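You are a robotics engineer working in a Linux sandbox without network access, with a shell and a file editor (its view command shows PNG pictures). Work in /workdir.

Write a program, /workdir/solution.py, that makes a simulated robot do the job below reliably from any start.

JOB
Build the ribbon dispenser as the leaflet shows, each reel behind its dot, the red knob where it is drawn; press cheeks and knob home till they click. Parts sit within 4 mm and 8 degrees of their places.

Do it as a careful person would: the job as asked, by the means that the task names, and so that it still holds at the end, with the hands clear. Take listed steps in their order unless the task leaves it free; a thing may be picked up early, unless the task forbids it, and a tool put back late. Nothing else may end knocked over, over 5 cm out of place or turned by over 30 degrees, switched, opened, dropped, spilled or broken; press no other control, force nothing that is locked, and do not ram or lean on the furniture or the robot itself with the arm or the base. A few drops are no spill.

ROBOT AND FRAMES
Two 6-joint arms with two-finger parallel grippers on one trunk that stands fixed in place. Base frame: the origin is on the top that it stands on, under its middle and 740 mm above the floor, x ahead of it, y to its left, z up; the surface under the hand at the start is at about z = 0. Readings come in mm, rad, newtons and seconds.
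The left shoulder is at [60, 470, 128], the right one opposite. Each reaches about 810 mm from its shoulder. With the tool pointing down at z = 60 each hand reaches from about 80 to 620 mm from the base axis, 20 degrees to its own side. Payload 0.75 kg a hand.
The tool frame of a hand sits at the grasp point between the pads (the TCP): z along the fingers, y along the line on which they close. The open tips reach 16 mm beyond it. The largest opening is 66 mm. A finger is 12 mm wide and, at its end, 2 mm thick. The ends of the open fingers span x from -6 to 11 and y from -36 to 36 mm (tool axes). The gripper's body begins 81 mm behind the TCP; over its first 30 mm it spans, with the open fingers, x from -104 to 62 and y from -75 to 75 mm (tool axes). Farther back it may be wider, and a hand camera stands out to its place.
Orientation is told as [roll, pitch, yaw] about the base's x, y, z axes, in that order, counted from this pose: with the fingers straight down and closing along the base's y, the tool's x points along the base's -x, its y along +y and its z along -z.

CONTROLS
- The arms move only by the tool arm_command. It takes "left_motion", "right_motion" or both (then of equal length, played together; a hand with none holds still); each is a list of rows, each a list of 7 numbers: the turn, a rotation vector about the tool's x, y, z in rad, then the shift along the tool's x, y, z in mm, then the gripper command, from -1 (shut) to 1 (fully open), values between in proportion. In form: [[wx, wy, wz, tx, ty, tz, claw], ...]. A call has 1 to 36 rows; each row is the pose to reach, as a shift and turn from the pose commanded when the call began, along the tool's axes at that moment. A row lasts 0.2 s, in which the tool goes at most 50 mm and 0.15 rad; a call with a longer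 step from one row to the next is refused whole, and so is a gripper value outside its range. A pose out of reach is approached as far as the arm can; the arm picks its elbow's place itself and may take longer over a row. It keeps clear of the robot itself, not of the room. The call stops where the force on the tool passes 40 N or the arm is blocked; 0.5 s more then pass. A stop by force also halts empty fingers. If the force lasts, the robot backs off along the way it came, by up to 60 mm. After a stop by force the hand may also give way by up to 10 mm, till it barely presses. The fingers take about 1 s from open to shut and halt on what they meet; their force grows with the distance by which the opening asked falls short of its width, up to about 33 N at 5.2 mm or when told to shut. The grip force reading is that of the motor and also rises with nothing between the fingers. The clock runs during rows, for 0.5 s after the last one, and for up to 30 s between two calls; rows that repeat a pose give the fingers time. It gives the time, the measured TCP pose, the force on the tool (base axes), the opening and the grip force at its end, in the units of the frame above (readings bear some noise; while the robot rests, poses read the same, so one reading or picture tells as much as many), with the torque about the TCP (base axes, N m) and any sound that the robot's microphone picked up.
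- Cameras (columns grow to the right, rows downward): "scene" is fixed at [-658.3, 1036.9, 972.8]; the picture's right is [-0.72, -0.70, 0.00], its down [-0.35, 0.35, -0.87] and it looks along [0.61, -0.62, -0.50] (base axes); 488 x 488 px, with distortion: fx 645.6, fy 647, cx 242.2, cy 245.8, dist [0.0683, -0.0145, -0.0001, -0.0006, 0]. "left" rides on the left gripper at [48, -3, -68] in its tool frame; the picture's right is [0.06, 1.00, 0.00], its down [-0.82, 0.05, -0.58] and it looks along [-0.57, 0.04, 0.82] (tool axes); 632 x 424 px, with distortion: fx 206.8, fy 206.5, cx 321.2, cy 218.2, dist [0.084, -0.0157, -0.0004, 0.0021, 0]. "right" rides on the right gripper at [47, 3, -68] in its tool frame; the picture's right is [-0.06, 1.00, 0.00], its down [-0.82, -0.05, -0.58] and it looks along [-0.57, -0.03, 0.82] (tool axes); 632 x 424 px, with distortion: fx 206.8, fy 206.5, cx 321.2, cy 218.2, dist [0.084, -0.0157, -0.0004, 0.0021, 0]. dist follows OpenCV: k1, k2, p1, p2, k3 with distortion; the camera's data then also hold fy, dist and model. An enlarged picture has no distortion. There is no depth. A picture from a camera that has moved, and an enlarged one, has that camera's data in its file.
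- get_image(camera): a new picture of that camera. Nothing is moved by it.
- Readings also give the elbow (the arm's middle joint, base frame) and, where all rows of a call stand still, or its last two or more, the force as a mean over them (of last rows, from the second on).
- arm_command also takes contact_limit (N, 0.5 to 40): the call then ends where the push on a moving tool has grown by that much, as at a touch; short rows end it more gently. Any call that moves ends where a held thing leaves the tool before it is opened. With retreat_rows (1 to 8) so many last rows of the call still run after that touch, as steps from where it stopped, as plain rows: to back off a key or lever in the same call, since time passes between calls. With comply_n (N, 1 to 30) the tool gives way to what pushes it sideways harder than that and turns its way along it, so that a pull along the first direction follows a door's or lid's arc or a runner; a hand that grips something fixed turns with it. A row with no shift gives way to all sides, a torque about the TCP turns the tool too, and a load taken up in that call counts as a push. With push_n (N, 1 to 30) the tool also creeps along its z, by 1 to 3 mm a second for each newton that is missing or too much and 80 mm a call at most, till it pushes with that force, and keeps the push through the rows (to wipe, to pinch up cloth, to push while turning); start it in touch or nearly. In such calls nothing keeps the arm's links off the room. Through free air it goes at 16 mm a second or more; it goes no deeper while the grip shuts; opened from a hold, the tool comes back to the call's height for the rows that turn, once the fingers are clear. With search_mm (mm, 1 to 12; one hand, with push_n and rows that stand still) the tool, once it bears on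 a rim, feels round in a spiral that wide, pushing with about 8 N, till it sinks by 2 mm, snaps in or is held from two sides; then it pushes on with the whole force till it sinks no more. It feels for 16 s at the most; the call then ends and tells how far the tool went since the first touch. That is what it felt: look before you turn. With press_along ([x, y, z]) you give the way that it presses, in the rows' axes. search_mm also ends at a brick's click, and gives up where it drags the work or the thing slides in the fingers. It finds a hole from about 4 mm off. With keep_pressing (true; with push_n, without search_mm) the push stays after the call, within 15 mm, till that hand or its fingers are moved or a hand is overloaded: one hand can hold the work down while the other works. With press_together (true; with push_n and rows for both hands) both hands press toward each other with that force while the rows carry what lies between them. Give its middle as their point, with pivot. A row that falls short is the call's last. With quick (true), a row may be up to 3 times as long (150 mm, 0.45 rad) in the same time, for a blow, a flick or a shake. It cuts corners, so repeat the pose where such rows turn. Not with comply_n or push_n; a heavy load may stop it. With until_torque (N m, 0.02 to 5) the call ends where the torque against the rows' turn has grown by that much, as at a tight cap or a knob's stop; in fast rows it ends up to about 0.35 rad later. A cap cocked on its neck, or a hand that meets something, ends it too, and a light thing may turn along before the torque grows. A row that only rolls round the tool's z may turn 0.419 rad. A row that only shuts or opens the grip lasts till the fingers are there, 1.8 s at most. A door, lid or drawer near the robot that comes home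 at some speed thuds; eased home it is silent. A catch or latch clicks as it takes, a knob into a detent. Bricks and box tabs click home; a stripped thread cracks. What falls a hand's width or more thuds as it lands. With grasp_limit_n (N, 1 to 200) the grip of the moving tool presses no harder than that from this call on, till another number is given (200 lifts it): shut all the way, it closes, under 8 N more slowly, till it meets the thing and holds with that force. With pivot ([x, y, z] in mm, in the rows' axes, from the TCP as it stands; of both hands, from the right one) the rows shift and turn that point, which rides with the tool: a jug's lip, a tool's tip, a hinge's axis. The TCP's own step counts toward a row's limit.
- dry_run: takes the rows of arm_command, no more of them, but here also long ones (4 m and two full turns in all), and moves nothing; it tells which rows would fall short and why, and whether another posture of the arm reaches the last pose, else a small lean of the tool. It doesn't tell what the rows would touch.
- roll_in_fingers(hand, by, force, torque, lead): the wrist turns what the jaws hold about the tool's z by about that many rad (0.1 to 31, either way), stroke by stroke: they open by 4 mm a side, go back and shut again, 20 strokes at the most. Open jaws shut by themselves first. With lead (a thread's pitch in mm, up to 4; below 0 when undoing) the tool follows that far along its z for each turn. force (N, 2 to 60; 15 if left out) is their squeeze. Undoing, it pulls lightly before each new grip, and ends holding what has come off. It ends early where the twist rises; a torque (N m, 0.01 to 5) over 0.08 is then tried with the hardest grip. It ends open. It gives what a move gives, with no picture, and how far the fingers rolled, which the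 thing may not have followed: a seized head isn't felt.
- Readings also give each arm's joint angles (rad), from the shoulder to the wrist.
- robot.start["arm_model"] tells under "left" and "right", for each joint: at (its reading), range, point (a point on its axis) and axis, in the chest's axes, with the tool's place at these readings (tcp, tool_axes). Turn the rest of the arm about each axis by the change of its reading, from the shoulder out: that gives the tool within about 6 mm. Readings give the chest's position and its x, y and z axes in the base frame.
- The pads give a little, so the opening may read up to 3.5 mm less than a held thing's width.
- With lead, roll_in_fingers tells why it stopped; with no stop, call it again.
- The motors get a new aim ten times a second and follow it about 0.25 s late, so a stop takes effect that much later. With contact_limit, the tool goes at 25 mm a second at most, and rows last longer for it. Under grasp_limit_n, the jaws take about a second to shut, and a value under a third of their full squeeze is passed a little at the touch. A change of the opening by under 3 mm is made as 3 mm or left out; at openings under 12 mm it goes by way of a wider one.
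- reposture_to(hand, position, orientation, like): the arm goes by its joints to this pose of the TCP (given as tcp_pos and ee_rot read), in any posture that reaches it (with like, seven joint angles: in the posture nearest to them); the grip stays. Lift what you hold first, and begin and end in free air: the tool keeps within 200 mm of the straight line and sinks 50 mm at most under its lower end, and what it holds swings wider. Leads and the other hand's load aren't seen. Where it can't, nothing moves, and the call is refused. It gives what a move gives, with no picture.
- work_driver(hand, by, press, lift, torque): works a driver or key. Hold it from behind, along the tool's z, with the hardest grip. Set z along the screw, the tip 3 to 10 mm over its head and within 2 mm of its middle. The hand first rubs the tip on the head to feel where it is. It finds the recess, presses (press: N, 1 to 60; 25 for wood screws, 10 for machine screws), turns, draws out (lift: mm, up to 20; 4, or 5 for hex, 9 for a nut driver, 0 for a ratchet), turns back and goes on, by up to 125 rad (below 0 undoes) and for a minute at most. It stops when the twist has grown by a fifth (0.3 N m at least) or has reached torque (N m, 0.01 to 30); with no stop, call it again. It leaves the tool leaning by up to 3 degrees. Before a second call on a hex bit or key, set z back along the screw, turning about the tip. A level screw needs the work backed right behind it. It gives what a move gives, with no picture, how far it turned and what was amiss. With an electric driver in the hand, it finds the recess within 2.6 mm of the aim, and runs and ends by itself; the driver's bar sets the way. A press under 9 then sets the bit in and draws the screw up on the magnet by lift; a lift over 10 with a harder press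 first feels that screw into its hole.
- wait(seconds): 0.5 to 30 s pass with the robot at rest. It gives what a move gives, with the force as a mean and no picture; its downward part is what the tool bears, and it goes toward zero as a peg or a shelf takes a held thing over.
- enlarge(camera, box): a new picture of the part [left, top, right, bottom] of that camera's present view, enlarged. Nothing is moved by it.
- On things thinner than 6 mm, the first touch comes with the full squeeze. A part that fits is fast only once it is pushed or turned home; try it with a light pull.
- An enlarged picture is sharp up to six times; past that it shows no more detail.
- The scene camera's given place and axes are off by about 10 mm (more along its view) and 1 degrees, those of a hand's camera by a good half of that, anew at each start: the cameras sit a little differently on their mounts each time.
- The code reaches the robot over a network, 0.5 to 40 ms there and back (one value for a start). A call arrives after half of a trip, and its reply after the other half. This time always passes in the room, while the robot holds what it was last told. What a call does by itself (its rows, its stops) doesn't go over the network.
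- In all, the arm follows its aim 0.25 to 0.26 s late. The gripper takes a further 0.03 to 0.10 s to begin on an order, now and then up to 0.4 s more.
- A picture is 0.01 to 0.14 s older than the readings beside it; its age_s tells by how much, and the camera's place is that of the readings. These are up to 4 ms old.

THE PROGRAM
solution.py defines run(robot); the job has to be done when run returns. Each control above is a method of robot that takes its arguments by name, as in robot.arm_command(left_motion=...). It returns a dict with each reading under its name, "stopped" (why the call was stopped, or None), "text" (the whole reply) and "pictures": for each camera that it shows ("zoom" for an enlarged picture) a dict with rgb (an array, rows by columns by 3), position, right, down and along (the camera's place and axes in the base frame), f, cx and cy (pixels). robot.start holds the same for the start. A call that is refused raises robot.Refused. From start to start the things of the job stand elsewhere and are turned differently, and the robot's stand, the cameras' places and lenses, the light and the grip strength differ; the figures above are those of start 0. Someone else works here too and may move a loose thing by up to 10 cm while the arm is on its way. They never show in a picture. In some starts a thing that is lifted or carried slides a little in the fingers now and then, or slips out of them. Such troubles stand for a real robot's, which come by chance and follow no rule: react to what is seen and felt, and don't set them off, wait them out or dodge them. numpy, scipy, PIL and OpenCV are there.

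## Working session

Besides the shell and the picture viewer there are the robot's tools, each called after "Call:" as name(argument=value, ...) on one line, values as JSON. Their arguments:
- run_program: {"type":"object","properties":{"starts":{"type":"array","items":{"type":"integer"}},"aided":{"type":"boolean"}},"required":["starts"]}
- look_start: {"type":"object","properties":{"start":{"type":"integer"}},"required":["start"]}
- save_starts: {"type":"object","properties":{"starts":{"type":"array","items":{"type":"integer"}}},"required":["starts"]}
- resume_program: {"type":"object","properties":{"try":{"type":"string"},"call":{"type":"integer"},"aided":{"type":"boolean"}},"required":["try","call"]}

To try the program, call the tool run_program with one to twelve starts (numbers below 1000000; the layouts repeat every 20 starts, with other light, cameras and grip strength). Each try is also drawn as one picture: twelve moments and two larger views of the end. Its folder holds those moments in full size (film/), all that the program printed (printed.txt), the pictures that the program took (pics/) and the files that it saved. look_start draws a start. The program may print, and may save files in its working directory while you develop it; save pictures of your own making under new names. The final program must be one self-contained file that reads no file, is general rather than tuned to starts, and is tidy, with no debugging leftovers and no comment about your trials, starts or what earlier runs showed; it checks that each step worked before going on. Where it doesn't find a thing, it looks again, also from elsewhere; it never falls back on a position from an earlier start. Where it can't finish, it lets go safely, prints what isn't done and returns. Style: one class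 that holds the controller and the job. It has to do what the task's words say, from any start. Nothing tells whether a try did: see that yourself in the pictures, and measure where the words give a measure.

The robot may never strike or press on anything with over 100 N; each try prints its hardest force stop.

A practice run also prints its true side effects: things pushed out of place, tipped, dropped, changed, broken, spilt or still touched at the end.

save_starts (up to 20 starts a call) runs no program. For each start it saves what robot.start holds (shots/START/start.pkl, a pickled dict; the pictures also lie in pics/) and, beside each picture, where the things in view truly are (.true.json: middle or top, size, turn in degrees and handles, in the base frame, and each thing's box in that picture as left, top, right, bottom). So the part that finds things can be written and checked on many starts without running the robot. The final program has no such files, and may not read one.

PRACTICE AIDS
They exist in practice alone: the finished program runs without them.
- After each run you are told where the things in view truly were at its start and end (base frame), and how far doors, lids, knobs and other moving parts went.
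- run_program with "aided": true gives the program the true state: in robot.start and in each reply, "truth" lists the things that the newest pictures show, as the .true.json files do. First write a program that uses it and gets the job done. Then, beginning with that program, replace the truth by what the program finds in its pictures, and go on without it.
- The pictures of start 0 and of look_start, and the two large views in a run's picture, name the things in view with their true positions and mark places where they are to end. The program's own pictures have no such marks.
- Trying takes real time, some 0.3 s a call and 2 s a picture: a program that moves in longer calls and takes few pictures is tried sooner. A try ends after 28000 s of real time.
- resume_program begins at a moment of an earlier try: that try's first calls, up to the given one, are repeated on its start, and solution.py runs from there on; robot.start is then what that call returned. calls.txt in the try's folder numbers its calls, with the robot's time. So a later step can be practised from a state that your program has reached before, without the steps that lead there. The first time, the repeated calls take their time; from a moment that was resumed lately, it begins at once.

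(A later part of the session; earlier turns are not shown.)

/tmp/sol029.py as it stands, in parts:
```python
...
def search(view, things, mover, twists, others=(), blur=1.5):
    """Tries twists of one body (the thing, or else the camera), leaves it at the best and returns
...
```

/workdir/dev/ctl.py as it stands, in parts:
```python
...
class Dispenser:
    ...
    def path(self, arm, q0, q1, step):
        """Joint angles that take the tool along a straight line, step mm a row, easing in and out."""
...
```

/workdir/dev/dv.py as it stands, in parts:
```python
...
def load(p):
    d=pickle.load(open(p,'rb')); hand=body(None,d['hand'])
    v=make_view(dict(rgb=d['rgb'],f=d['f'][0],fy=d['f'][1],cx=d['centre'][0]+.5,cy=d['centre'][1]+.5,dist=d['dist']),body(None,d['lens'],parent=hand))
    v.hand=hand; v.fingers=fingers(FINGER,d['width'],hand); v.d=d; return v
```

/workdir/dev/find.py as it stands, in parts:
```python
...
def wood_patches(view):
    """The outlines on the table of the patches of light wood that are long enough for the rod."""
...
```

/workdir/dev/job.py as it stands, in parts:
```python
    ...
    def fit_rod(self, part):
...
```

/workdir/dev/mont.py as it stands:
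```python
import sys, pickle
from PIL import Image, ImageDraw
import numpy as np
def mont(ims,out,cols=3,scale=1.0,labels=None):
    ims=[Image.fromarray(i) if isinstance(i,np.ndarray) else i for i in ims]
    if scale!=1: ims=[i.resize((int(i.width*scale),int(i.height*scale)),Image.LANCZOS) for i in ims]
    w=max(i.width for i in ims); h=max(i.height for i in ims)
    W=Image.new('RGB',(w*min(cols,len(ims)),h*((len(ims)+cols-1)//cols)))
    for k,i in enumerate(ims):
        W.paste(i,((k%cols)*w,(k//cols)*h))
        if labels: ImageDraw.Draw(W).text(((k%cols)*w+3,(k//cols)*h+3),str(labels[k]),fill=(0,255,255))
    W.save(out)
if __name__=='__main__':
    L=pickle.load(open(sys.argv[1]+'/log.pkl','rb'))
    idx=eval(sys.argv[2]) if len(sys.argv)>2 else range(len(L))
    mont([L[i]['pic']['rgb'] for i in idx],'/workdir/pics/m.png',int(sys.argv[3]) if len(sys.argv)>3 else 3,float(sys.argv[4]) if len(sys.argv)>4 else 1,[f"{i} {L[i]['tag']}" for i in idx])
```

```bash
cd /workdir/dev && cat devtail.py dv.py t42.py t44.py e5.py final.py
```

```text
#<<
import pickle as _pk, time as _time, os as _os, sys as _sys, copy as _copy, traceback as _tb
np.set_printoptions(precision=2,suppress=True,linewidth=220)
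_OUT=open('out.txt','w'); _N=[0,0]; _TRUTH=[None]; _J=[None]
def log(*a): print(f'[{_N[0]}]',*a,file=_OUT,flush=True)
def tw(A,B): return twist_between(A,B)*[57.3,57.3,57.3,1,1,1]
def ps(T): return f'({T[0,3]:.1f},{T[1,3]:.1f},{T[2,3]:.1f}) z{np.round(T[:3,2],3)} yaw {heading(T[:3,0])/DEG:.1f}'
class _Rob:
    def __init__(s,r): s.r=r; s.start=r.start; s.Refused=r.Refused
    def __getattr__(s,n):
        f=getattr(s.r,n)
        def g(**k):
            _N[0]+=1
            if _N[0]>900: raise RuntimeError('too long')
            rep=f(**k)
            if rep.get('truth'): _TRUTH[0]=rep['truth']
            ex=[l for l in rep['text'].split('\n') if l.strip() and 'joints allow' not in l and not l.startswith(('time_s','left_','right_','chest','stops so far'))]
            if n not in('enlarge','get_image') and (ex or rep['stopped']): log('   >>',n,{a:b for a,b in k.items() if 'motion' not in a},rep['stopped'],' | '.join(ex)[:500])
            return rep
        return g
_fit=fit
def _draw(view,groups,blur):
    im=view.rgb.copy()
    for e in groups:
        if e.view is not view: continue
        pts,gap,tr,sd=misfit(e,blur); uv=project(view,pts)
        for (u,v),t in zip(uv,tr): cv2.circle(im,(int(u*8),int(v*8)),8,(0,255,255) if t>.5 else (255,0,255),-1,cv2.LINE_AA,3)
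    return im
def _name(f):
    for n in('BASE','CHEEK','REEL','KNOB','ROD','FINGER_OUTLINE','BOARD'):
        if globals().get(n) is f: return n
    return '?'
def fit(views,things,others=(),blurs=(3.0,1.5,0.7,0.35)):
    g=_fit(views,things,others,blurs); _N[1]+=1
    s=' '.join(f'{_name(t.form)} {t.match:.2f}/{t.seen}' for t in things); who=_sys._getframe(1).f_code.co_name
    if len(blurs)>1 or blurs[0]<1:
        im=np.hstack([_draw(v,g,blurs[-1]) for v in views]); cv2.putText(im,f'{_N[0]} {who} {s}',(4,14),0,.45,(0,255,255),1)
        cv2.imwrite(f'f{_N[0]:04d}_{_N[1]:04d}.jpg',im[...,::-1]); log('   fit',_N[1],who,s)
    return g
_look=Dispenser.look
def _lk(self,arm,*a,**k):
    v=_look(self,arm,*a,**k)
    _pk.dump(dict(rgb=v.rgb,f=v.f,centre=v.centre,dist=v.dist,hand=v.hand.T,lens=arm.lens,width=arm.width,arm=arm.name,q=v.q,truth=_TRUTH[0],base=self.base,held=[(a.held.part.name,self.hand(a)@a.held.T) for a in self.arms if a.held],placed=[p.name for p in self.parts if p.placed],who=_sys._getframe(1).f_code.co_name),open(f'v{_N[0]:04d}.pkl','wb'))
    return v
Dispenser.look=_lk
def _trace(name,show=None):
    f=getattr(Dispenser,name)
    def g(self,*a,**k):
        lab=' '.join(getattr(x,'name','') for x in a if isinstance(x,Record))
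        if show is None: log('>',name,lab)
        try: r=f(self,*a,**k)
        except Setback as e: log('  !!',name,lab,e); raise
        if show: log('<',name,lab,show(self,r,*a))
        return r
    setattr(Dispenser,name,g)
def truth(name): return [t for t in (_TRUTH[0] or []) if name in t['name']]
_trace('sight_base',lambda s,r,arm,*a:f'{r} '+(ps(s.base)+f' rest {len(s.rests)} misfit {s.sightings[-1].misfit:.1f} off {arm.errors[:6]/DEG}' if r else ''))
_trace('locate_lens',lambda s,r,arm:f'{r} {tw(arm.mount,arm.lens)}')
_trace('settle',lambda s,r,arm,T,*a:f'{r:.2f} {tw(T,s.hand(arm))}')
_trace('open_to',lambda s,r,arm,*a:f'{a} -> {arm.width} grip {s.reply[arm.name+"_grip_force"]}')
for _n in('shift_base','grip_base','slide_base','find_base','learn_arm'): _trace(_n)

_play=Dispenser.play; _PL=open('play.pkl','wb')
def _pl(self,*courses,**k):
    pre=[(a.q.copy(),a.bias.copy(),a.opening) for a,_ in courses]
    r=_play(self,*courses,**k)
    for (a,c),p in zip(courses,pre):
        _pk.dump(dict(n=_N[0],arm=a.name,q0=p[0],bias=p[1],course=np.array(c),q=a.q.copy(),goal=getattr(a,'goal',None),force=a.force,moment=np.array(self.reply[a.name+'_moment']),Jn=forward(a.chain,a.q)[1],stopped=self.reply['stopped'],k=k,hand=self.hand(a),J=forward(a.true,a.q)[1],held=bool(a.held),who=_sys._getframe(2).f_code.co_name),_PL); _PL.flush()
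    return r
Dispenser.play=_pl

_SH={n:globals()[n] for n in('BASE','CHEEK','REEL','KNOB','ROD','FINGER','FINGER_OUTLINE','HOLDER')}
class _P(_pk.Pickler):
    def persistent_id(s,o):
        for n,f in _SH.items():
            if o is f: return n
class _U(_pk.Unpickler):
    def persistent_load(s,n): return _SH[n]
_ns=Dispenser.next_step
def _next(self):
    _P(open(f'state{_N[0]:04d}.pk','wb')).dump({k:v for k,v in vars(self).items() if k!='robot'}); log('STATE',[p.name for p in self.undone()][:1])
    return _ns(self)
Dispenser.next_step=_next
def resumed(robot,path):
    j=Dispenser.__new__(Dispenser); j.__dict__.update(_U(open(path,'rb')).load()); j.robot=_Rob(robot); _N[0]=int(path[-7:-3]); return j
import sys; sys.path.insert(0,'/workdir/dev')
import pickle,glob,json,time
from ctl import *
from mont import mont
from viz import draw
np.set_printoptions(precision=2,suppress=True,linewidth=220)
def load(p):
    d=pickle.load(open(p,'rb')); hand=body(None,d['hand'])
    v=make_view(dict(rgb=d['rgb'],f=d['f'][0],fy=d['f'][1],cx=d['centre'][0]+.5,cy=d['centre'][1]+.5,dist=d['dist']),body(None,d['lens'],parent=hand))
    v.hand=hand; v.fingers=fingers(FINGER,d['width'],hand); v.d=d; return v
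from dv import *
import re,os
def cheeks_of(layout):
    out=[]
    for f in glob.glob(f'/workdir/shots/{layout}/**/*.true.json',recursive=True):
        d=json.load(open(f)); d=d if isinstance(d,list) else d.get('things',d)
        for t in d:
            if 'cheek' in t['name']:
                p=np.array(t['centre'])
                if all(np.linalg.norm(p-q)>10 for q in out): out.append(p)
    return out
def cases():
    if os.path.exists('cheekcases.pk'): return pickle.load(open('cheekcases.pk','rb'))
    C=[]
    for d in sorted(glob.glob('/workdir/runs/0[23]*_start*')):
        if not os.path.exists(d+'/out.txt'): continue
        txt=open(d+'/out.txt').read()
        if not txt.startswith('[0]'): continue
        m=re.search(r'\[(\d+)\] > spot[^\n]*\n(?:[^\n]*  fit[^\n]*\n)*\[\d+\] spot pink cheek',txt)
        if not m: continue
        p=f'{d}/v{int(m[1])+1:04d}.pkl'
        if os.path.exists(p): C.append((p,cheeks_of(int(d.split('start')[1])%20)))
    pickle.dump(C,open('cheekcases.pk','wb')); return C
if __name__=='__main__':
  part=new_part('c',CHEEK,'brown',np.eye(4)); R=[]
  for p,ch in cases():
    v=load(p); S=seeds(v,part,[],v.d['base'],False)
    rank=[next((i for i,s in enumerate(S) if np.linalg.norm((s-c)[:2])<24),9) for c in ch]
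    pts=project(v,np.array([c*[1,1,0]+[-45,40,8] for c in ch[:1]]+[c+[0,0,24] for c in ch[:1]]))
    lab=colours_at(cv2.blur(v.lab,(3,3)),pts); hue=np.degrees(np.arctan2(lab[:,2],lab[:,1]))
    R.append(min(rank))
    if min(rank)>1 or max(rank)>4: print(p[14:],rank,'board L/hue',lab[0,0].round(),hue[0].round())
  print(len(R),np.bincount(R))
from t42 import *
rows=[]
for d in sorted(glob.glob('/workdir/runs/0[23]*_start*')):
    if not os.path.exists(d+'/out.txt'): continue
    ch=cheeks_of(int(d.split('start')[1])%20)
    for m in re.finditer(r'\[(\d+)\] spot (\w+) cheek (\w+) ([\d.]+) (\d+) \(([^)]*)\) z\[([^\]]*)\] yaw (\S+)',open(d+'/out.txt').read()):
        if float(m[4])>0.55:
            p=np.array(eval(m[6])); rows.append((min(np.linalg.norm((p-c)[:2]) for c in ch)<22,float(m[4]),int(m[5]),d[14:],m[1],m[3],p,m[7]))
T=np.array([r[1:3] for r in rows if r[0]]); print(len(T),'true; likeness pct',np.percentile(T[:,0],[0,2,10,50]),'seen',np.percentile(T[:,1],[0,2,10,50]))
for r in rows:
    if not r[0]: print(*r[1:])
import collections
for name in('rod','knob','pink reel','yellow reel'):
    c=collections.Counter()
    for d in sorted(glob.glob('/workdir/runs/0[23]*_start*')):
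        if os.path.exists(d+'/out.txt'):
            t=open(d+'/out.txt').read()
            if t.startswith('[0]'): c[len(re.findall(r'\] spot '+name,t))]+=1
    print(name,sorted(c.items()))
#<<
for _n in('take','fetch','survey','spot','fit_cheek','fit_reel','fit_rod','fit_knob','let_go','bring','set_down','route','recover','put_aside'): _trace(_n)
_trace('resight',lambda s,r,arm,p:ps(p.T))
def run(robot):
    j=Dispenser(_Rob(robot))
    try: j.build()
    except Exception: log(_tb.format_exc()); print('FAILED')
import re,ast,subprocess,collections
open('tail.py','w').write('#<<\n\ndef run(robot):\n    Dispenser(robot).build()\n')
subprocess.run('python3 build.py geom kin fit shapes find grips ctl job tail'.split(),check=True)
s=open('../solution.py').read()
s=''.join(l for l in s.splitlines(True) if not l.lstrip().startswith('log('))
head='''"""Builds the ribbon dispenser: cheeks, reels, rod and knob, in the leaflet's order.

Everything is found by fitting the parts' outlines to the hand cameras' pictures. Sightings of the base
also teach how far each arm is from its readings. Lengths are in mm, angles in rad, forces in N, and a
pose is a 4 x 4 matrix in the robot's frame unless another frame is named.
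"""
'''
s=head+s.lstrip('\n')
s=re.sub(r'\n+(?=^(# -{20}|def |class ))',lambda m:'\n\n\n',s,flags=re.M)
s=re.sub(r'(^#[^\n]*)\n\n\n(?=def |class )',r'\1\n\n',s,flags=re.M)
s=re.sub(r'\n{3,}(?=    )','\n\n',s)
open('../solution.py','w').write(s)
t=ast.parse(s)
words=collections.Counter(re.findall(r'[A-Za-z_]\w*',s))
for n in ast.walk(t):
    if isinstance(n,ast.FunctionDef):
        if words[n.name]<2: print('unused def',n.name)
        used={x.id for x in ast.walk(n) if isinstance(x,ast.Name) and isinstance(x.ctx,ast.Load)}
        for x in ast.walk(n):
            if isinstance(x,ast.Name) and isinstance(x.ctx,ast.Store) and x.id not in used and x.id!='_': print('unused var',n.name,x.id)
            if isinstance(x,ast.arg) and x.arg not in used and x.arg!='self': print('unused arg',n.name,x.arg)
    if isinstance(n,ast.Assign) and n.col_offset==0:
        for x in ast.walk(n):
            if isinstance(x,ast.Name) and isinstance(x.ctx,ast.Store) and words[x.id]<2: print('unused const',x.id)
print(len(s.split('\n')),'lines; longest',max(map(len,s.split('\n'))),'over 125:',sum(len(l)>125 for l in s.split('\n')), re.findall(r'\b(?:log|tw|ps)\(',re.sub(r'np\.log','',s)))
```

```bash
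cd /workdir/dev && cat fit.py shapes.py; python3 - <<'E'
import json,glob
f=glob.glob('/workdir/shots/3/**/*.true.json',recursive=True)
print(f)
d=json.load(open(f[0])); print(json.dumps(d)[:1500])
E
```

```text
from geom import *
#<<
# ---------------------------------------------------------------- shapes
# A shape is a set of edge samples (place, tangent, outward side, expected colour step outward in
# Lab, weight), of round barrels whose outline depends on the view, and of convex
# solids that hide what lies behind them.

ANY_STEP = (0.0, 0.0, 0.0)
DARKER, LIGHTER = (-1.0, 0.0, 0.0), (1.0, 0.0, 0.0)


def samples(points, tangent, outward, step=ANY_STEP, weight=1.0):
    points = np.atleast_2d(points)
    columns = [np.broadcast_to(np.asarray(c, float), points.shape) for c in (tangent, outward, step)]
    return np.hstack([points, *columns, np.full((len(points), 1), weight)])


def line(a, b, outward, step=ANY_STEP, weight=1.0, gap=3.0):
    a, b = np.array(a, float), np.array(b, float)
    n = max(2, int(np.linalg.norm(b - a) / gap))
    t = (np.arange(n)[:, None] + 0.7) / (n + 0.4)
    return samples(a + t * (b - a), unit(b - a), outward, step, weight)


def rectangle(x0, x1, y0, y1, z, step=ANY_STEP, weight=1.0, gap=3.0):
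    return np.vstack([line((x0, y0, z), (x1, y0, z), -EY, step, weight, gap),
                      line((x0, y1, z), (x1, y1, z), EY, step, weight, gap),
                      line((x0, y0, z), (x0, y1, z), -EX, step, weight, gap),
                      line((x1, y0, z), (x1, y1, z), EX, step, weight, gap)])


def arc(centre, radius, n, step=ANY_STEP, weight=1.0, u=EX, v=EY, span=2 * np.pi):
    a = (np.arange(n)[:, None] + 0.5) * span / n
    outward = np.cos(a) * u + np.sin(a) * v
    return samples(centre + radius * outward, np.cos(a) * v - np.sin(a) * u, outward, step, weight)


def solid(points, shrink=0.3):
    planes = np.unique(np.round(ConvexHull(points).equations, 5), axis=0)
    return planes + [0, 0, 0, shrink]


def block(x0, x1, y0, y1, z0, z1):
    return solid([(x, y, z) for x in (x0, x1) for y in (y0, y1) for z in (z0, z1)])


def drum(*profile):
    a = np.arange(16) * np.pi / 8
    return solid([(r * np.cos(t), r * np.sin(t), z) for z, r in profile for t in a])


def barrel(start, axis, u, v, weight=1.0, gap=2.0):
    """A round wall from a point along an axis, with the half-axes u and v."""
    return frame(start, np.column_stack([u, v, axis])), weight, gap


def round_wall(z0, z1, radius, weight=1.0):
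    return barrel(z0 * EZ, (z1 - z0) * EZ, radius * EX, radius * EY, weight)


def shape(edges, solids, barrels=()):
    edges = np.vstack(edges)
    return Record(edges=edges, solids=list(solids), barrels=list(barrels),
                  middle=(edges[:, :3].min(0) + edges[:, :3].max(0)) / 2)


def outline(form, eye):
    """All edge samples of a shape as seen from a point given in its own frame."""
    parts = [form.edges]
    for M, weight, gap in form.barrels:
        seen_from = apply(np.linalg.inv(M), eye)
        far = np.hypot(*seen_from[:2])
        for side in (-1, 1) if far > 1.2 else ():
            a = heading(seen_from) + side * np.arccos(1 / far)
            out = np.array([np.cos(a), np.sin(a), 0])
            parts.append(line(apply(M, out), apply(M, out + EZ), unit(M[:3, :3] @ out), ANY_STEP, weight, gap))
    return np.vstack(parts)


def body(form, T, turn_sd=0.0, shift_sd=0.0, parent=None):
    """A shape at pose T (in its parent's frame), free to move by so much about and along the
    parent's axes."""
    sd = np.r_[np.broadcast_to(turn_sd, 3), np.broadcast_to(shift_sd, 3)].astype(float)
    return Record(form=form, T=T.copy(), prior=T.copy(), sd=sd, parent=parent, cov=np.diag(sd ** 2))


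def world(thing):
    return thing.T if thing.parent is None else world(thing.parent) @ thing.T


def hidden(points, eye, things):
    """Which points lie behind a solid of one of the things."""
    out = np.zeros(len(points), bool)
    for thing in things:
        back = inv(world(thing))
        p, e = apply(back, points), apply(back, eye)
        for planes in thing.form.solids:
            start = p @ planes[:, :3].T + planes[:, 3]
            end = planes[:, :3] @ e + planes[:, 3]
            t = start / np.where(np.abs(start - end) < 1e-9, 1e-9, start - end)
            enter = np.where(start > 0, np.where(end > 0, 2.0, t), 0.0).max(axis=1)
            leave = np.where((start <= 0) & (end > 0), t, 1.0).min(axis=1)
            out |= enter < leave
    return out


# ---------------------------------------------------------------- pictures

def camera_pose(picture):
    u, _, v = np.linalg.svd(np.column_stack([picture['right'], picture['down'], picture['along']]))
    return frame(picture['position'], u @ v)


def make_view(picture, camera):
    rgb = np.ascontiguousarray(picture['rgb'])
    lab = cv2.cvtColor(cv2.GaussianBlur(rgb.astype(np.float32) / 255, (0, 0), 0.8), cv2.COLOR_RGB2Lab)
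    return Record(rgb=rgb, lab=lab, slopes={}, camera=camera, size=np.array(rgb.shape[1::-1]),
                  f=np.array([picture['f'], picture.get('fy', picture['f'])]),
                  centre=np.array([picture['cx'], picture['cy']]) - 0.5,
                  dist=np.array(picture.get('dist', np.zeros(5)), float))


def distort(xy, dist):
    x, y = xy[..., 0], xy[..., 1]
    r2 = np.minimum(x * x + y * y, 4.0)
    k = 1 + r2 * (dist[0] + r2 * (dist[1] + r2 * dist[4]))
    return np.stack([x * k + 2 * dist[2] * x * y + dist[3] * (r2 + 2 * x * x),
                     y * k + 2 * dist[3] * x * y + dist[2] * (r2 + 2 * y * y)], -1)


def project(view, points):
    p = apply(inv(world(view.camera)), points)
    uv = distort(p[..., :2] / np.maximum(p[..., 2:], 1e-3), view.dist) * view.f + view.centre
    return np.where(p[..., 2:] > 5, uv, -1e4)


def rays(view, pixels):
    seen = (np.asarray(pixels, float) - view.centre) / view.f
    xy = seen.copy()
    for _ in range(12):
        xy += 0.8 * (seen - distort(xy, view.dist))
    return unit(np.concatenate([xy, np.ones_like(xy[..., :1])], -1)) @ world(view.camera)[:3, :3].T


def eye_of(view):
    return world(view.camera)[:3, 3]


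def at_height(view, pixels, z):
    d, eye = rays(view, pixels), eye_of(view)
    return eye + d * (z - eye[2]) / np.minimum(d[..., 2:], -1e-3)


def inside(view, uv, margin=3):
    return np.all((uv >= margin) & (uv <= view.size - 1 - margin), axis=-1)


def colours_at(image, uv):
    uv = np.asarray(uv, np.float32)
    grid = uv.reshape(len(uv), -1, 2)
    out = cv2.remap(image, grid[..., 0], grid[..., 1], cv2.INTER_LINEAR, borderMode=cv2.BORDER_REPLICATE)
    return out.reshape(*uv.shape[:-1], -1)


# ---------------------------------------------------------------- fitting shapes to pictures

def visible_edges(view, thing, others):
    T, eye = world(thing), eye_of(view)
    rows = outline(thing.form, apply(inv(T), eye))
    points = apply(T, rows[:, :3])
    uv = project(view, points)
    along = project(view, points + 0.2 * rows[:, 3:6] @ T[:3, :3].T) - uv
    scale = view.f[0] / np.linalg.norm(points - eye, axis=1)
    keep = inside(view, uv, 4) & (np.linalg.norm(along, axis=1) > 0.03 * scale)
    keep[keep] = ~hidden(points[keep], eye, [thing] + [o for o in others if o is not thing])
    rows, points, uv, along = rows[keep], points[keep], uv[keep], unit(along[keep])
    normal = along[:, ::-1] * [1, -1]
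    outward = project(view, points + 0.2 * rows[:, 6:9] @ T[:3, :3].T) - uv
    normal *= np.where(np.sum(normal * outward, 1) < 0, -1, 1)[:, None]
    return Record(view=view, thing=thing, local=rows[:, :3], uv=uv, along=along, normal=normal,
                  step=rows[:, 9:12], weight=rows[:, 12], scale=scale[keep])


def edge_strength(edges, reach):
    """The colour step across each edge sample at every whole pixel within reach."""
    k = np.arange(-reach - 2, reach + 3)
    spread = np.clip(edges.scale * 0.6, 1.0, 3.0)[:, None, None, None]
    uv = (edges.uv[:, None, None] + k[None, :, None, None] * edges.normal[:, None, None]
          + spread * np.array([-1, 0, 1])[None, None, :, None] * edges.along[:, None, None])
    profile = colours_at(edges.view.lab, uv).mean(axis=2)
    change = (profile[:, 2:] - profile[:, :-2]) / 2
    strength = np.linalg.norm(change, axis=2)
    agrees = np.einsum('nkc,nc->nk', change, edges.step) >= 0
    return strength * agrees * inside(edges.view, uv[:, 1:-1, 1], 1)


def find_candidates(edges, reach, count=5):
    """Adds the strongest colour steps near each sample: how far outward they lie, and how clear."""
    s = edge_strength(edges, reach)
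    a, b, c = s[:, :-2], s[:, 1:-1], s[:, 2:]
    peak = np.where((b > a) & (b >= c) & (b > 0.5), b, 0.0)
    offset = np.arange(-reach, reach + 1) + np.clip((c - a) / np.maximum(2 * (2 * b - a - c), 1e-6), -0.5, 0.5)
    best = np.argsort(-peak, axis=1)[:, :count]
    edges.offset = np.take_along_axis(offset, best, 1)
    peak = np.take_along_axis(peak, best, 1)
    edges.clear = peak ** 2 / (peak ** 2 + 2.5 ** 2)


def lineage(thing):
    return [] if thing is None else [thing] + lineage(thing.parent)


def misfit(edges, blur):
    """Each sample's distance to the steps near it (pixels), and how much that counts."""
    points = apply(world(edges.thing), edges.local)
    moved = np.sum((project(edges.view, points) - edges.uv) * edges.normal, 1)
    gap = edges.offset - moved[:, None]
    sd = np.hypot(blur * edges.scale, 0.6)
    belief = edges.clear * np.exp(-0.5 * (gap / sd[:, None]) ** 2)
    total = belief.sum(1)
    return points, (belief * gap).sum(1) / np.maximum(total, 1e-9), total / (total + 0.15), sd


def improve(groups, free, blur):
    """One Gauss-Newton step on the poses of all free bodies."""
    index = {id(thing): 6 * i for i, thing in enumerate(free)}
    sd = np.maximum(np.concatenate([thing.sd for thing in free]), 1e-6)
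    H = np.diag(1 / sd ** 2)
    g = np.concatenate([twist_between(thing.T, thing.prior) for thing in free]) / sd ** 2
    for edges in groups:
        points, gap, trust, spread = misfit(edges, blur)
        here = project(edges.view, points)
        slope = np.stack([np.sum((project(edges.view, points + 0.05 * e) - here) * edges.normal, 1)
                          for e in np.eye(3)], 1) / 0.05
        J = np.zeros((len(points), len(g)))
        for sign, chain in ((1, lineage(edges.thing)), (-1, lineage(edges.view.camera))):
            for thing in chain:
                if id(thing) in index:
                    axes = np.eye(3) if thing.parent is None else world(thing.parent)[:3, :3]
                    lever = np.cross(points - world(thing)[:3, 3], slope)
                    J[:, index[id(thing)]:index[id(thing)] + 6] += sign * np.hstack([lever @ axes, slope @ axes])
        w = edges.weight * trust / (2 * spread) ** 2
        H += J.T @ (J * w[:, None])
        g += J.T @ (w * gap)
    cov = np.linalg.inv(H * np.outer(sd, sd)) * np.outer(sd, sd)
    step = cov @ g
    for thing in free:
        i = index[id(thing)]
        thing.T = nudged(thing.T, step[i:i + 6])
        thing.cov = cov[i:i + 6, i:i + 6]


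def fit(views, things, others=(), blurs=(3.0, 1.5, 0.7, 0.35)):
    """Moves the free bodies (things, cameras and their parents) till the shapes' edges lie on the
    pictures' edges. blurs are the misfits (mm) to allow for, stage by stage. Each thing gets
    'seen', its number of visible samples, and 'match', the share of them that found an edge."""
    chains = [b for t in list(things) + [v.camera for v in views] for b in lineage(t)]
    free = list({id(b): b for b in chains if b.sd.any()}.values())
    groups = []
    for blur in blurs:
        groups = [visible_edges(view, thing, list(things) + list(others)) for view in views for thing in things]
        groups = [edges for edges in groups if len(edges.uv)]
        for edges in groups:
            find_candidates(edges, int(np.clip(3 * blur * edges.scale.max() + 3, 4, 60)), 8 if blur > 2 else 4)
        for _ in range(5 if free else 0):
            improve(groups, free, blur)
    for thing in things:
        trust = [misfit(edges, blurs[-1])[2] for edges in groups if edges.thing is thing]
        trust = np.concatenate(trust) if trust else np.zeros(0)
        thing.seen, thing.match = len(trust), float(np.mean(trust > 0.5)) if len(trust) else 0.0
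    return groups


def edge_scores(view, edges, placed, soft):
    """How well each set of placed sample points (sets, samples, 3) lies on the picture's edges,
    blurred by about soft pixels."""
    soft = 1.4 ** round(np.log(soft) / np.log(1.4))
    if soft not in view.slopes:
        lab = cv2.GaussianBlur(view.lab, (0, 0), soft)
        view.slopes[soft] = [cv2.Sobel(lab, cv2.CV_32F, *d, scale=np.hypot(soft, 1.0) / 8) for d in ((1, 0), (0, 1))]
    uv = project(view, placed)
    gx, gy = (colours_at(slope, uv) for slope in view.slopes[soft])
    normal, tangent = edges.normal.astype(np.float32), edges.along.astype(np.float32)
    across = gx * normal[:, :1] + gy * normal[:, 1:]
    along = gx * tangent[:, :1] + gy * tangent[:, 1:]
    strength = np.sqrt(np.einsum('tnc,tnc->tn', across, across)) - np.sqrt(np.einsum('tnc,tnc->tn', along, along))
    strength = np.maximum(strength, 0) * (np.einsum('tnc,nc->tn', across, edges.step) >= 0) * inside(view, uv, 1)
    return strength / (strength + 3.0) @ edges.weight


def grid(*spans):
    """All twists on a grid; a span is (reach, step) or None, for the three turns and three shifts."""
    ticks = [np.arange(-round(s[0] / s[1]), round(s[0] / s[1]) + 1) * s[1] if s else [0.0] for s in spans]
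    return np.stack(np.meshgrid(*ticks, indexing='ij'), -1).reshape(-1, 6)


def search(view, things, mover, twists, others=(), blur=1.5):
    """Tries twists of one body (the thing, or else the camera), leaves it at the best and returns
    how well the edges lie then, from 0 to 1."""
    axes = np.eye(3) if mover.parent is None else world(mover.parent)[:3, :3]
    turns = Rotation.from_rotvec(twists[:, :3] @ axes.T).as_matrix()
    shifts, origin = twists[:, 3:] @ axes.T, world(mover)[:3, 3]
    total, count = np.zeros(len(twists)), 25.0
    for thing in things:
        edges = visible_edges(view, thing, list(things) + list(others))
        if not len(edges.uv):
            continue
        thin = max(1, len(edges.uv) // 100)
        for name in ('local', 'normal', 'along', 'step', 'weight'):
            setattr(edges, name, getattr(edges, name)[::thin])
        points = apply(world(thing), edges.local) - origin
        if mover is view.camera:
            placed = (points - shifts[:, None]) @ turns
        else:
            placed = points @ turns.transpose(0, 2, 1) + shifts[:, None]
        total += thin * edge_scores(view, edges, placed + origin, max(0.8, blur * np.median(edges.scale) / 2))
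        count += thin * edges.weight.sum()
    total *= 1 - 0.04 * np.linalg.norm(twists / np.maximum(np.abs(twists).max(0), 1e-9), axis=1)
    mover.T = nudged(mover.T, twists[np.argmax(total)])
    return total.max() / count
from fit import *
#<<
# ---------------------------------------------------------------- the parts
# The base's frame lies in the middle of its underside, x towards the knob's end, the dots at -y.

COLOURS = ('pink', 'yellow', 'teal', 'purple')
DECK, RAIL_TOP, MIDLINE, SLOT_X, SLOT_FLOOR = 20.2, 28.0, 3.5, 102.0, 8.0
POCKET_X = (-63.0, -21.0, 21.0, 63.0)
DOTS = np.array([(x, -36.3, DECK) for x in POCKET_X])
HOLE_HEIGHT, REEL_RADIUS, ROD_LENGTH, HEAD_LENGTH, KNOB_LENGTH = 40.0, 28.0, 228.0, 20.0, 21.0
PINK_HOLE = np.array([-SLOT_X, MIDLINE, SLOT_FLOOR + HOLE_HEIGHT])


def base_shape():
    edges = [rectangle(-120, 120, -48.5, 48.5, DECK, (-1, -1, 0), gap=4),
             rectangle(-120, 120, -48.5, 48.5, 7.7, DARKER, 0.5, 6)]
    edges += [line((x, y, 8), (x, y, DECK - 1), (x / 120, y / 48.5, 0), weight=0.5)
              for x in (-120, 120) for y in (-48.5, 48.5)]
    solids = [block(-120, 120, -48.5, 48.5, 0, DECK)]
    for side in (-1, 1):
        edges.append(rectangle(side * SLOT_X - 5.4, side * SLOT_X + 5.4, -21.8, 28.8, DECK, LIGHTER, gap=2.6))
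        y0, y1 = sorted((MIDLINE + side * 20.6, MIDLINE + side * 26.9))
        edges.append(rectangle(-77.9, 77.9, y0, y1, RAIL_TOP, weight=0.4, gap=4.4))
        solids.append(block(-77.9, 77.9, y0, y1, 20, RAIL_TOP))
    for dot, step in zip(DOTS, [(-0.5, -1, 0), (-1, 0, -1), (0, 1, 1), (0, 0, 1)]):
        edges.append(arc(dot, 7.5, 20, step, 1.5))
        for side in (-1, 1):
            x0, x1 = sorted((dot[0] + side * 12.3, dot[0] + side * 15.1))
            edges += [line((x0, -13.5, RAIL_TOP), (x0, 20.5, RAIL_TOP), -EX, DARKER, 0.3, 4.4),
                      line((x1, -13.5, RAIL_TOP), (x1, 20.5, RAIL_TOP), EX, DARKER, 0.3, 4.4)]
            solids.append(block(x0, x1, -17, 24, 20, RAIL_TOP))
    return shape(edges, solids)


def cheek_shape():
    """Upright on its foot, its faces across x."""
    a = np.linspace(0, np.pi, 17)
    rim = [(25, 0)] + list(zip(25 * np.cos(a), 39.5 + 22.1 * np.sin(a))) + [(-25, 0), (25, 0)]
    edges = []
    for x in (-5.0, 5.0):
        edges.append(arc(np.array([x, 0, 39.7]), 5.9, 18, u=EY, v=EZ))
        edges += [line((x, *p), (x, *q), (x / 5, q[1] - p[1], p[0] - q[0]), gap=2.4) for p, q in zip(rim, rim[1:])]
    edges += [line((-5, y, 0), (5, y, 0), -EZ, gap=1.2) for y in (-25, 25)]
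    return shape(edges, [solid([(x, *p) for x in (-5, 5) for p in rim], 0.15)],
                 [barrel((-5, 0, 39.5), 10 * EX, 25 * EY, 22.1 * EZ, gap=1.2)])


def reel_shape():
    """About its middle, its axis along z."""
    edges = [arc(EZ * side * z, r, n) for side in (-1, 1) for z, r, n in ((11, 28, 48), (9.35, 28, 48), (11, 8.6, 18))]
    solids = [drum((-11, 25.5), (11, 25.5)), drum((-11, 28), (-9.35, 28)), drum((11, 28), (9.35, 28))]
    return shape(edges, solids, [round_wall(-8, 8, 25.5)])


def knob_shape():
    """Its mouth at the origin, its closed end towards z."""
    edges = [arc(0 * EZ, 12, 28), arc(0 * EZ, 5.4, 18, LIGHTER), arc(16.5 * EZ, 12, 28), arc(KNOB_LENGTH * EZ, 9, 24)]
    return shape(edges, [drum((0, 12), (16.5, 12), (KNOB_LENGTH, 9))], [round_wall(1, 15, 12)])


def rod_shape():
    """The shoulder of its head at the origin, its tip towards z."""
    edges = [arc(0 * EZ, 11, 28), arc((2 - HEAD_LENGTH) * EZ, 11, 28), arc(-HEAD_LENGTH * EZ, 9, 24),
             arc(ROD_LENGTH * EZ, 2.5, 10), arc((ROD_LENGTH - 4) * EZ, 5, 12)]
    solids = [drum((0, 11), (2 - HEAD_LENGTH, 11), (-HEAD_LENGTH, 9)),
              drum((0, 5), (ROD_LENGTH - 4, 5), (ROD_LENGTH, 2.5))]
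    return shape(edges, solids, [round_wall(-16, -1, 11), round_wall(2, ROD_LENGTH - 5, 5, 0.5)])


def finger_shapes():
    """One finger in tool axes, its pad at y = 0: its outline, and the room that it hides."""
    back, front, outer = np.array([-1.2, 0, 16]), np.array([8.7, 0, 16]), np.array([8.7, 1.5, 16])
    edges = [line(back, front, EZ, LIGHTER, 2, 1.1), line(back, (-14.2, 3.5, -20.8), -EX, LIGHTER, 1, 1.5),
             line(outer, (14.4, 13.3, -11.6), EX + EY, LIGHTER, 1, 1.1)]
    wedge = [(x, y, 17) for x in (-2, 9.7) for y in (-0.3, 2.5)]
    wedge += [(-28, 4, -60), (26, 0, -60), (-28, 35, -60), (26, 37, -60)]
    knuckle = [(x, y, z) for x in (0, 28) for y in (1, 26) for z in (-36, -70)]
    return shape(edges, []), shape(edges, [solid(wedge, 0), solid(knuckle, 0)])


BASE, CHEEK, REEL, KNOB, ROD = base_shape(), cheek_shape(), reel_shape(), knob_shape(), rod_shape()
FINGER_OUTLINE, FINGER = finger_shapes()
HOLDER = Record(solids=[block(5, 11, -25, 25, 0, 11), block(-11, -5, -25, 25, 0, 11)])    # hides a cheek's foot
SPAN = Record(solids=[block(-112, 112, MIDLINE - 33, MIDLINE + 33, 0, 80)])               # round cheeks and reels


def fingers(form, width, hand):
    return [body(form, np.diag([1.0, side, 1, 1]) @ frame((0, width / 2, 0)), parent=hand) for side in (1, -1)]
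['/workdir/shots/3/pics/000_scene.true.json', '/workdir/shots/3/pics/000_right.true.json', '/workdir/shots/3/pics/000_left.true.json']
{"time_s": 0.0, "things": [{"name": "dispenser base", "centre": [235.0, -66.0, 14.0], "size": [240.0, 97.0, 28.0], "yaw": -124.0, "tilt": 0, "foot_top_z": [0.0, 28.0], "box": [182, 298, 302, 468]}, {"name": "satin reel", "centre": [421.0, -168.0, 36.0], "size": [56.0, 56.0, 22.0], "yaw": 180.0, "tilt": 90, "foot_top_z": [7.0, 65.0], "box": [354, 293, 388, 335]}, {"name": "satin reel", "centre": [421.0, -56.0, 36.0], "size": [56.0, 56.0, 22.0], "yaw": 180.0, "tilt": 90, "foot_top_z": [7.0, 65.0], "box": [290, 259, 323, 298]}, {"name": "satin reel", "centre": [421.0, -224.0, 36.0], "size": [56.0, 56.0, 22.0], "yaw": 180.0, "tilt": 90, "foot_top_z": [7.0, 65.0], "box": [389, 313, 424, 355]}, {"name": "satin reel", "centre": [421.0, -112.0, 36.0], "size": [56.0, 56.0, 22.0], "yaw": 180.0, "tilt": 90, "foot_top_z": [7.0, 65.0], "box": [322, 276, 354, 316]}, {"name": "dispenser rod", "centre": [382.0, 192.0, 27.0], "size": [22.0, 22.0, 248.0], "yaw": 0.0, "tilt": 90, "foot_top_z": [14.0, 40.0], "box": [115, 192, 229, 263]}, {"name": "end cheek", "centre": [461.0, 171.0, 39.0], "size": [10.0, 50.0, 62.0], "yaw": -90.0, "tilt": 0, "foot_top_z": [8.0, 70.0], "box": [198, 185, 221, 224]}, {"name": "end cheek", "centre": [461.0, 96.0, 39.0], "size": [10.0, 50.0, 62.0], "yaw": -90.0, "tilt": 0, "foot_top_z": [8.0, 70.0], "box": [233, 204, 256, 243]}, {"name": "rod knob", "centre": [463.0, 207.0, 19.0], "size": [24.0, 24.0, 21.0], "yaw": 154.0, "tilt": 0, "foot_top_z": [8.0, 29.0], "box":
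```

```bash
cd /workdir/dev && sed -n 283,445p job.py
```

```text
            part.near = self.let_go(arm, 20)[:3, 3]

    def fetch(self, part, offset):
        """Takes a part and carries it near its seat. Returns the arm and the seat as its hold counts it."""
        for _ in range(4):
            arm = next((arm for arm in self.arms if arm.held and arm.held.part is part), None)
            if arm:
                end = self.access(arm, part, self.base @ part.seat, arm.held.hold, self.surroundings(part))
                if end.cost < np.inf:
                    seat, before = inv(self.base) @ end.T, self.base
                    self.travel(arm, self.holding(arm, shifted(seat, offset)))
                    in_sight = self.sight_base(arm)
                    if not in_sight:
                        self.find_base(arm)
                    if apart(before, self.base) > 20:
                        raise Setback('the base has been moved')
                    if not in_sight:
                        self.travel(arm, self.holding(arm, shifted(seat, offset)))
                    self.check_held(arm)
                    return arm, seat
                self.put_aside(arm)
            plan = self.route(part)
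            log('plan', part.name, plan.final, round(plan.cost, 2), plan.arm.name, plan.hold.width, ps(plan.start.T @ plan.hold.T), ps(plan.end.T @ plan.hold.T))
            self.take(part, plan)
            if not plan.final:
                self.set_down(plan.arm, plan.end.T)
        raise Setback('the %s cannot be brought to its place' % part.name)

    def on_seat(self, part, T):
        """Whether a pose in the base's frame is the part's seat; a cheek stands higher till it has clicked."""
        shift = (T - part.seat)[:3, 3] - (3 * EZ if part.form is CHEEK and part.unclicked else 0)
        reach = np.array([3.5, 3.5, 6 if part.form is CHEEK and part.unclicked else 3.5])
        lean = min(np.linalg.norm(turn_of(T @ likeness @ inv(part.seat))) for likeness in likenesses(part.form))
        return np.linalg.norm(shift / reach) < 1 and lean < 8 * DEG

    def seated(self, view, part):
        """Whether a view shows the part on its seat."""
        others, base = view.fingers + self.surroundings(part), body(None, self.base)
        for raised in (0, 5) if part.form is CHEEK and part.unclicked else (0,):
            thing = refine([view], part, shifted(part.seat, raised * EZ), others, parent=base)
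            log('seat', part.name, round(thing.likeness, 2), round(thing.merit, 2), tw(part.seat, thing.T))
            if thing.merit > 0.62 and self.on_seat(part, thing.T):
                return True
        return False

    def confirm(self, arm, part):
        self.sight_base(arm)
        if not self.seated(self.look(arm, apply(self.base @ part.seat, part.form.edges[::5, :3]), 14), part):
            raise Setback('the %s is not seen on its seat' % part.name)

    def inspect(self):
        """Looks over the parts on the base. Those that are not on their seats are to be fitted again."""
        doubtful = [part for part in self.parts if part.placed]
        for swing, pitch in ((0, 25), (40, 15), (-40, 15)):
            for arm in self.arms:
                if not doubtful or arm.held:
                    continue
                seats = apply(self.base, [(part.seat[0, 3], MIDLINE, 40) for part in doubtful])
                target = (2 * min(seats, key=lambda seat: np.linalg.norm(seat - arm.true.points[0])) + seats.mean(0)) / 3
                T = self.viewpoint(arm, target, 260, self.outward(arm, target, swing, pitch))
                if self.strain(arm, T) < np.inf:
                    self.park(self.other(arm))
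                    self.travel(arm, T)
                    if not self.sight_base(arm) and not self.sight_base(arm, wide=True):
                        raise Setback('the base is not where it was')
                    view = self.look(arm, apply(self.base, [(x, y, 40) for x in (-125, 125) for y in (-25, 30)]), 20)
                    doubtful = [part for part in doubtful if not self.seated(view, part)]
        for part in doubtful:
            part.placed, part.near = False, apply(self.base @ part.seat, part.form.middle)

    # ------------------------------------------------------------ cheeks and reels

    def feel_in(self, arm, seat, spiral):
        """Presses the held part down till it finds its opening. Returns whether it is well inside."""
        self.base_touched()
        self.play(self.still(arm, 3), push_n=8, press_along=self.along(arm, -unit(self.give(arm, EZ))), search_mm=spiral)
        self.check_held(arm)
        self.sight_base(arm)
        miss = twist_between(seat, self.held_at(arm))
        log('felt', tw(seat, self.held_at(arm)), arm.force)
        depth = 9.0 if arm.held.part.form is CHEEK else 5.0
        return miss[5] < depth and np.hypot(*miss[3:5]) < 5 and abs(miss[1]) < 8 * DEG

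    def fit_cheek(self, part):
        loose = [cheek for cheek in self.cheeks if not cheek.placed]
        if not any(arm.held for arm in self.arms):
            self.survey(loose)
            for cheek, T in zip(loose, sorted([c.T for c in loose], key=lambda T: np.inf if T is None else -T[1, 3])):
                cheek.T = T
        clicks = self.clicks
        for spiral in (3, 3, 4, 5):
            arm, seat = self.fetch(part, 50 * EZ)
            self.bring(arm, shifted(seat, (DECK - SLOT_FLOOR + 2) * EZ))
            if self.feel_in(arm, seat, spiral) or self.clicks > clicks:
                break
            self.retreat(arm, 35 * EZ)
            self.check_held(arm)
        else:
            raise Setback('the %s does not go into its slot' % part.name)
        self.let_go(arm, 30)
        part.placed, part.unclicked = True, self.clicks == clicks
        self.confirm(arm, part)

    def press_cheek(self, part):
        ways = [(arm, self.base @ part.seat @ frame((0, 0, 61 + 16), tool_axes(yaw)) @ frame((-PAD_X, 0, 0)))
                for arm in self.arms for yaw in (0, np.pi)]
        arm, home = min(ways, key=lambda way: self.strain(*way) + abs(posture_for(way[0].true, way[1])[0][5]) / 10)
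        home = inv(self.base) @ home
        self.park(self.other(arm))
        arm.opening = OPEN
        self.travel(arm, self.base @ shifted(home, 50 * EZ))
        self.confirm(arm, part)
        arm.opening = 12
        self.move(arm, self.base @ shifted(home, 10 * EZ))
        self.settle(arm, self.base @ shifted(home, 10 * EZ))
        clicks = self.clicks
        self.base_touched()
        self.move(arm, self.base @ shifted(home, 2 * EZ), step=3)
        for force in range(5, 70, 5):
            went = self.lean((arm, self.base @ shifted(home, 2 * EZ), -force * EZ))
            miss = twist_between(home, inv(self.base) @ self.hand(arm))
            log('thumb', arm.name, force, tw(home, inv(self.base) @ self.hand(arm)), arm.force)
            part.unclicked = self.clicks == clicks and not (arm.force[2] > 30 and abs(miss[5]) < 1)
            if not part.unclicked or not went or miss[5] < -6 or np.hypot(*miss[3:5]) > 8:
                break
        if arm.adrift:
            self.retreat(arm, 30 * EZ)
        self.move(arm, self.base @ shifted(home, 15 * EZ))
        arm.opening = OPEN
        self.move(arm, self.base @ shifted(home, 50 * EZ))
        self.confirm(arm, part)
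        if part.unclicked:
            raise Setback('the %s has not clicked' % part.name)

    def fit_reel(self, part):
        arm, seat = self.fetch(part, 50 * EZ)
        self.bring(arm, shifted(seat, 14 * EZ), 1.5)
        self.base_touched()
        self.creep(arm, self.holding(arm, shifted(seat, 10 * EZ)))
        self.move(arm, self.holding(arm, shifted(seat, -1.5 * EZ)), step=4)
        log('after', tw(seat, self.held_at(arm)), arm.force)
        if self.held_at(arm)[2, 3] - seat[2, 3] > 4.5:
            for spiral in (3, 4, 5):
                self.retreat(arm, 20 * EZ)
                self.bring(arm, shifted(seat, 10 * EZ))
                if self.feel_in(arm, seat, spiral):
                    break
            else:
                raise Setback('the %s does not go into its pocket' % part.name)
        self.let_go(arm)
        part.placed = True
        self.confirm(arm, part)

    # ------------------------------------------------------------ rod and knob

    def stand_by(self, arm, above=False):
        """Puts a hand where its camera looks between the reels at the purple end, from the side or from above."""
        y, z = (-16, 108) if above else (72, 55)
        ways = [self.base @ frame((x, side * y, z), tool_axes(side * -90 * DEG, lean * DEG))
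                for side in (-1, 1) for x in (55, 80) for lean in (0, 12)]
        arm.opening = OPEN
        self.travel(arm, min(ways, key=lambda T: self.strain(arm, T) + 0.5 * (1 + T[2, 2])))
```

```bash
cd /workdir/dev && cat > t45.py <<'E'
from dv import *
import re,os
def rod_of(layout):
    d=json.load(open(f'/workdir/shots/{layout}/pics/000_scene.true.json'))['things']
    return next(np.array(t['centre']) for t in d if 'rod' in t['name'] and 'knob' not in t['name'])
def cases():
    if os.path.exists('rodcases.pk'): return pickle.load(open('rodcases.pk','rb'))
    C=[]
    for d in sorted(glob.glob('/workdir/runs/0[23]*_start*')):
        if not os.path.exists(d+'/out.txt'): continue
        txt=open(d+'/out.txt').read()
        if not txt.startswith('[0]'): continue
        m=re.search(r'> fit_rod[^\n]*\n(?:[^\n]*\n)*?\[(\d+)\] > spot',txt)
        if not m: continue
        n=int(m[1])+1
        p=f'{d}/v{n:04d}.pkl'
        if os.path.exists(p): C.append((p,f'{d}/v{n+1:04d}.pkl',rod_of(int(d.split('start')[1])%20),len(re.findall(r'\] spot rod',txt))))
    pickle.dump(C,open('rodcases.pk','wb')); return C
if __name__=='__main__':
    C=cases(); print(len(C))
    for p,z,c,n in C:
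        v=load(p); P=sorted(wood_patches(v),key=lambda q:np.linalg.norm(q.T[:3,3]-[420,130,0]))
        print(p[14:],n,c,[(q.T[:2,3].round().tolist(),round(q.width)) for q in P[:3]])
E
python3 t45.py
```

```text
49
021_start13/v0286.pkl 0 [384. 141.  27.] [([426.0, 142.0], 144), ([416.0, -176.0], 83), ([413.0, 437.0], 15)]
023_start40/v0299.pkl 3 [395. 183.  27.] [([439.0, 175.0], 146), ([412.0, -146.0], 84), ([450.0, 506.0], 69)]
023_start41/v0314.pkl 3 [379. 138.  27.] [([425.0, 139.0], 144), ([423.0, -180.0], 83), ([440.0, 474.0], 34)]
023_start42/v0292.pkl 3 [384. 141.  27.] [([432.0, 137.0], 145), ([422.0, -180.0], 83), ([426.0, 458.0], 50)]
023_start44/v0301.pkl 3 [387. 132.  27.] [([436.0, 130.0], 144), ([420.0, -178.0], 83)]
023_start45/v0328.pkl 19 [384. 191.  27.] [([433.0, 188.0], 147), ([419.0, -147.0], 84), ([455.0, 508.0], 74)]
023_start46/v0266.pkl 3 [377.  35.  27.] [([420.0, 37.0], 142)]
023_start47/v0278.pkl 3 [383.  40.  27.] [([434.0, 35.0], 147), ([423.0, 335.0], 49)]
023_start48/v0301.pkl 3 [394.  88.  27.] [([437.0, 78.0], 144), ([422.0, -193.0], 82)]
023_start49/v0478.pkl 3 [384.  91.  27.] [([433.0, 91.0], 147), ([415.0, 408.0], 41), ([427.0, -202.0], 84)]
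024_start50/v0256.pkl 28 [384.  41.  27.] [([408.0, 206.0], 90), ([370.0, 31.0], 33), ([407.0, 347.0], 12)]
024_start51/v0278.pkl 1 [384. 191.  27.] [([423.0, 194.0], 144), ([418.0, -143.0], 83), ([450.0, 519.0], 58)]
024_start52/v0296.pkl 1 [388. 140.  27.] [([432.0, 142.0], 146), ([419.0, -175.0], 83), ([426.0, 465.0], 49)]
024_start53/v0289.pkl 1 [384. 141.  27.] [([424.0, 142.0], 144), ([414.0, -178.0], 82), ([428.0, 464.0], 46)]
024_start54/v0240.pkl 1 [384.  41.  27.] [([428.0, 40.0], 144), ([413.0, 348.0], 33)]
024_start55/v0303.pkl 1 [384. 191.  27.] [([431.0, 185.0], 143), ([418.0, -146.0], 82), ([461.0, 516.0], 73)]
024_start56/v0290.pkl 1 [384. 141.  27.] [([435.0, 137.0], 143), ([423.0, -179.0], 82), ([429.0, 457.0], 26)]
024_start57/v0282.pkl 1 [384.  91.  27.] [([425.0, 91.0], 142), ([431.0, 441.0], 118), ([416.0, -207.0], 82)]
024_start58/v0380.pkl 1 [384. 191.  27.] [([427.0, 189.0], 144), ([415.0, -146.0], 83), ([458.0, 518.0], 64)]
024_start59/v0285.pkl 1 [374.  33.  27.] [([416.0, 39.0], 161), ([419.0, 330.0], 39)]
029_start60/v0314.pkl 1 [395. 183.  27.] [([440.0, 175.0], 146), ([412.0, -148.0], 83), ([453.0, 511.0], 60)]
029_start61/v0304.pkl 1 [379. 138.  27.] [([425.0, 140.0], 144), ([423.0, -177.0], 83), ([428.0, 447.0], 47)]
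029_start62/v0305.pkl 1 [384. 141.  27.] [([431.0, 138.0], 143), ([421.0, -181.0], 82), ([447.0, 477.0], 105)]
029_start63/v0316.pkl 3 [382. 192.  27.] [([429.0, 191.0], 143), ([420.0, -144.0], 82), ([454.0, 518.0], 65)]
029_start64/v0313.pkl 1 [387. 132.  27.] [([435.0, 131.0], 143), ([419.0, -178.0], 82), ([466.0, 498.0], 107)]
029_start65/v0270.pkl 10 [384. 191.  27.] [([432.0, 189.0], 143), ([419.0, -147.0], 82), ([451.0, 516.0], 62)]
029_start67/v0308.pkl 1 [383.  40.  27.] [([433.0, 40.0], 144), ([421.0, 340.0], 34), ([422.0, -228.0], 83)]
029_start68/v0251.pkl 1 [394.  88.  27.] [([441.0, 85.0], 144), ([415.0, 409.0], 41), ([421.0, -191.0], 82)]
029_start69/v0316.pkl 1 [384.  91.  27.] [([435.0, 91.0], 146), ([422.0, 400.0], 61), ([428.0, -204.0], 83)]
038_start70/v0260.pkl 1 [384.  41.  27.] [([413.0, 55.0], 172), ([416.0, 342.0], 37), ([432.0, -198.0], 60)]
038_start71/v0329.pkl 1 [384. 191.  27.] [([423.0, 192.0], 143), ([417.0, -144.0], 82)]
038_start72/v0328.pkl 1 [388. 140.  27.] [([433.0, 144.0], 148), ([421.0, -182.0], 84), ([434.0, 456.0], 56)]
038_start73/v0276.pkl 1 [384. 141.  27.] [([371.0, 146.0], 35), ([416.0, -178.0], 83), ([491.0, 455.0], 183)]
038_start74/v0247.pkl 1 [384.  41.  27.] [([428.0, 41.0], 144), ([416.0, 492.0], 187)]
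038_start75/v0266.pkl 2 [384. 191.  27.] [([432.0, 186.0], 144), ([419.0, -147.0], 82)]
038_start76/v0320.pkl 1 [384. 141.  27.] [([435.0, 138.0], 146), ([423.0, -178.0], 83), ([429.0, 450.0], 32)]
038_start77/v0258.pkl 1 [384.  91.  27.] [([418.0, 91.0], 166), ([417.0, 403.0], 56), ([418.0, -185.0], 84)]
038_start78/v0295.pkl 1 [384. 191.  27.] [([426.0, 187.0], 143), ([415.0, -147.0], 82), ([460.0, 522.0], 67)]
038_start79/v0304.pkl 1 [374.  33.  27.] [([422.0, 29.0], 143), ([411.0, 347.0], 35)]
039_start80/v0314.pkl 1 [395. 183.  27.] [([439.0, 175.0], 144), ([411.0, -151.0], 82), ([455.0, 514.0], 60)]
039_start81/v0325.pkl 1 [379. 138.  27.] [([424.0, 137.0], 143), ([421.0, -181.0], 82), ([441.0, 471.0], 98)]
039_start82/v0290.pkl 1 [384. 141.  27.] [([386.0, 142.0], 52)]
039_start83/v0272.pkl 8 [382. 192.  27.] [([427.0, 191.0], 144), ([418.0, -144.0], 82)]
039_start84/v0286.pkl 1 [387. 132.  27.] [([435.0, 131.0], 145), ([419.0, -178.0], 83), ([428.0, 456.0], 60)]
039_start85/v0317.pkl 1 [384. 191.  27.] [([431.0, 189.0], 143), ([419.0, -147.0], 82)]
039_start86/v0266.pkl 6 [377.  35.  27.] [([421.0, 36.0], 143), ([435.0, 422.0], 37)]
039_start87/v0288.pkl 6 [383.  40.  27.] [([434.0, 33.0], 146), ([420.0, 337.0], 38)]
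039_start88/v0355.pkl 1 [394.  88.  27.] [([441.0, 85.0], 143), ([417.0, 445.0], 86), ([415.0, -200.0], 81)]
039_start89/v0275.pkl 1 [384.  91.  27.] [([434.0, 93.0], 144), ([436.0, 438.0], 137), ([427.0, -196.0], 83)]
```

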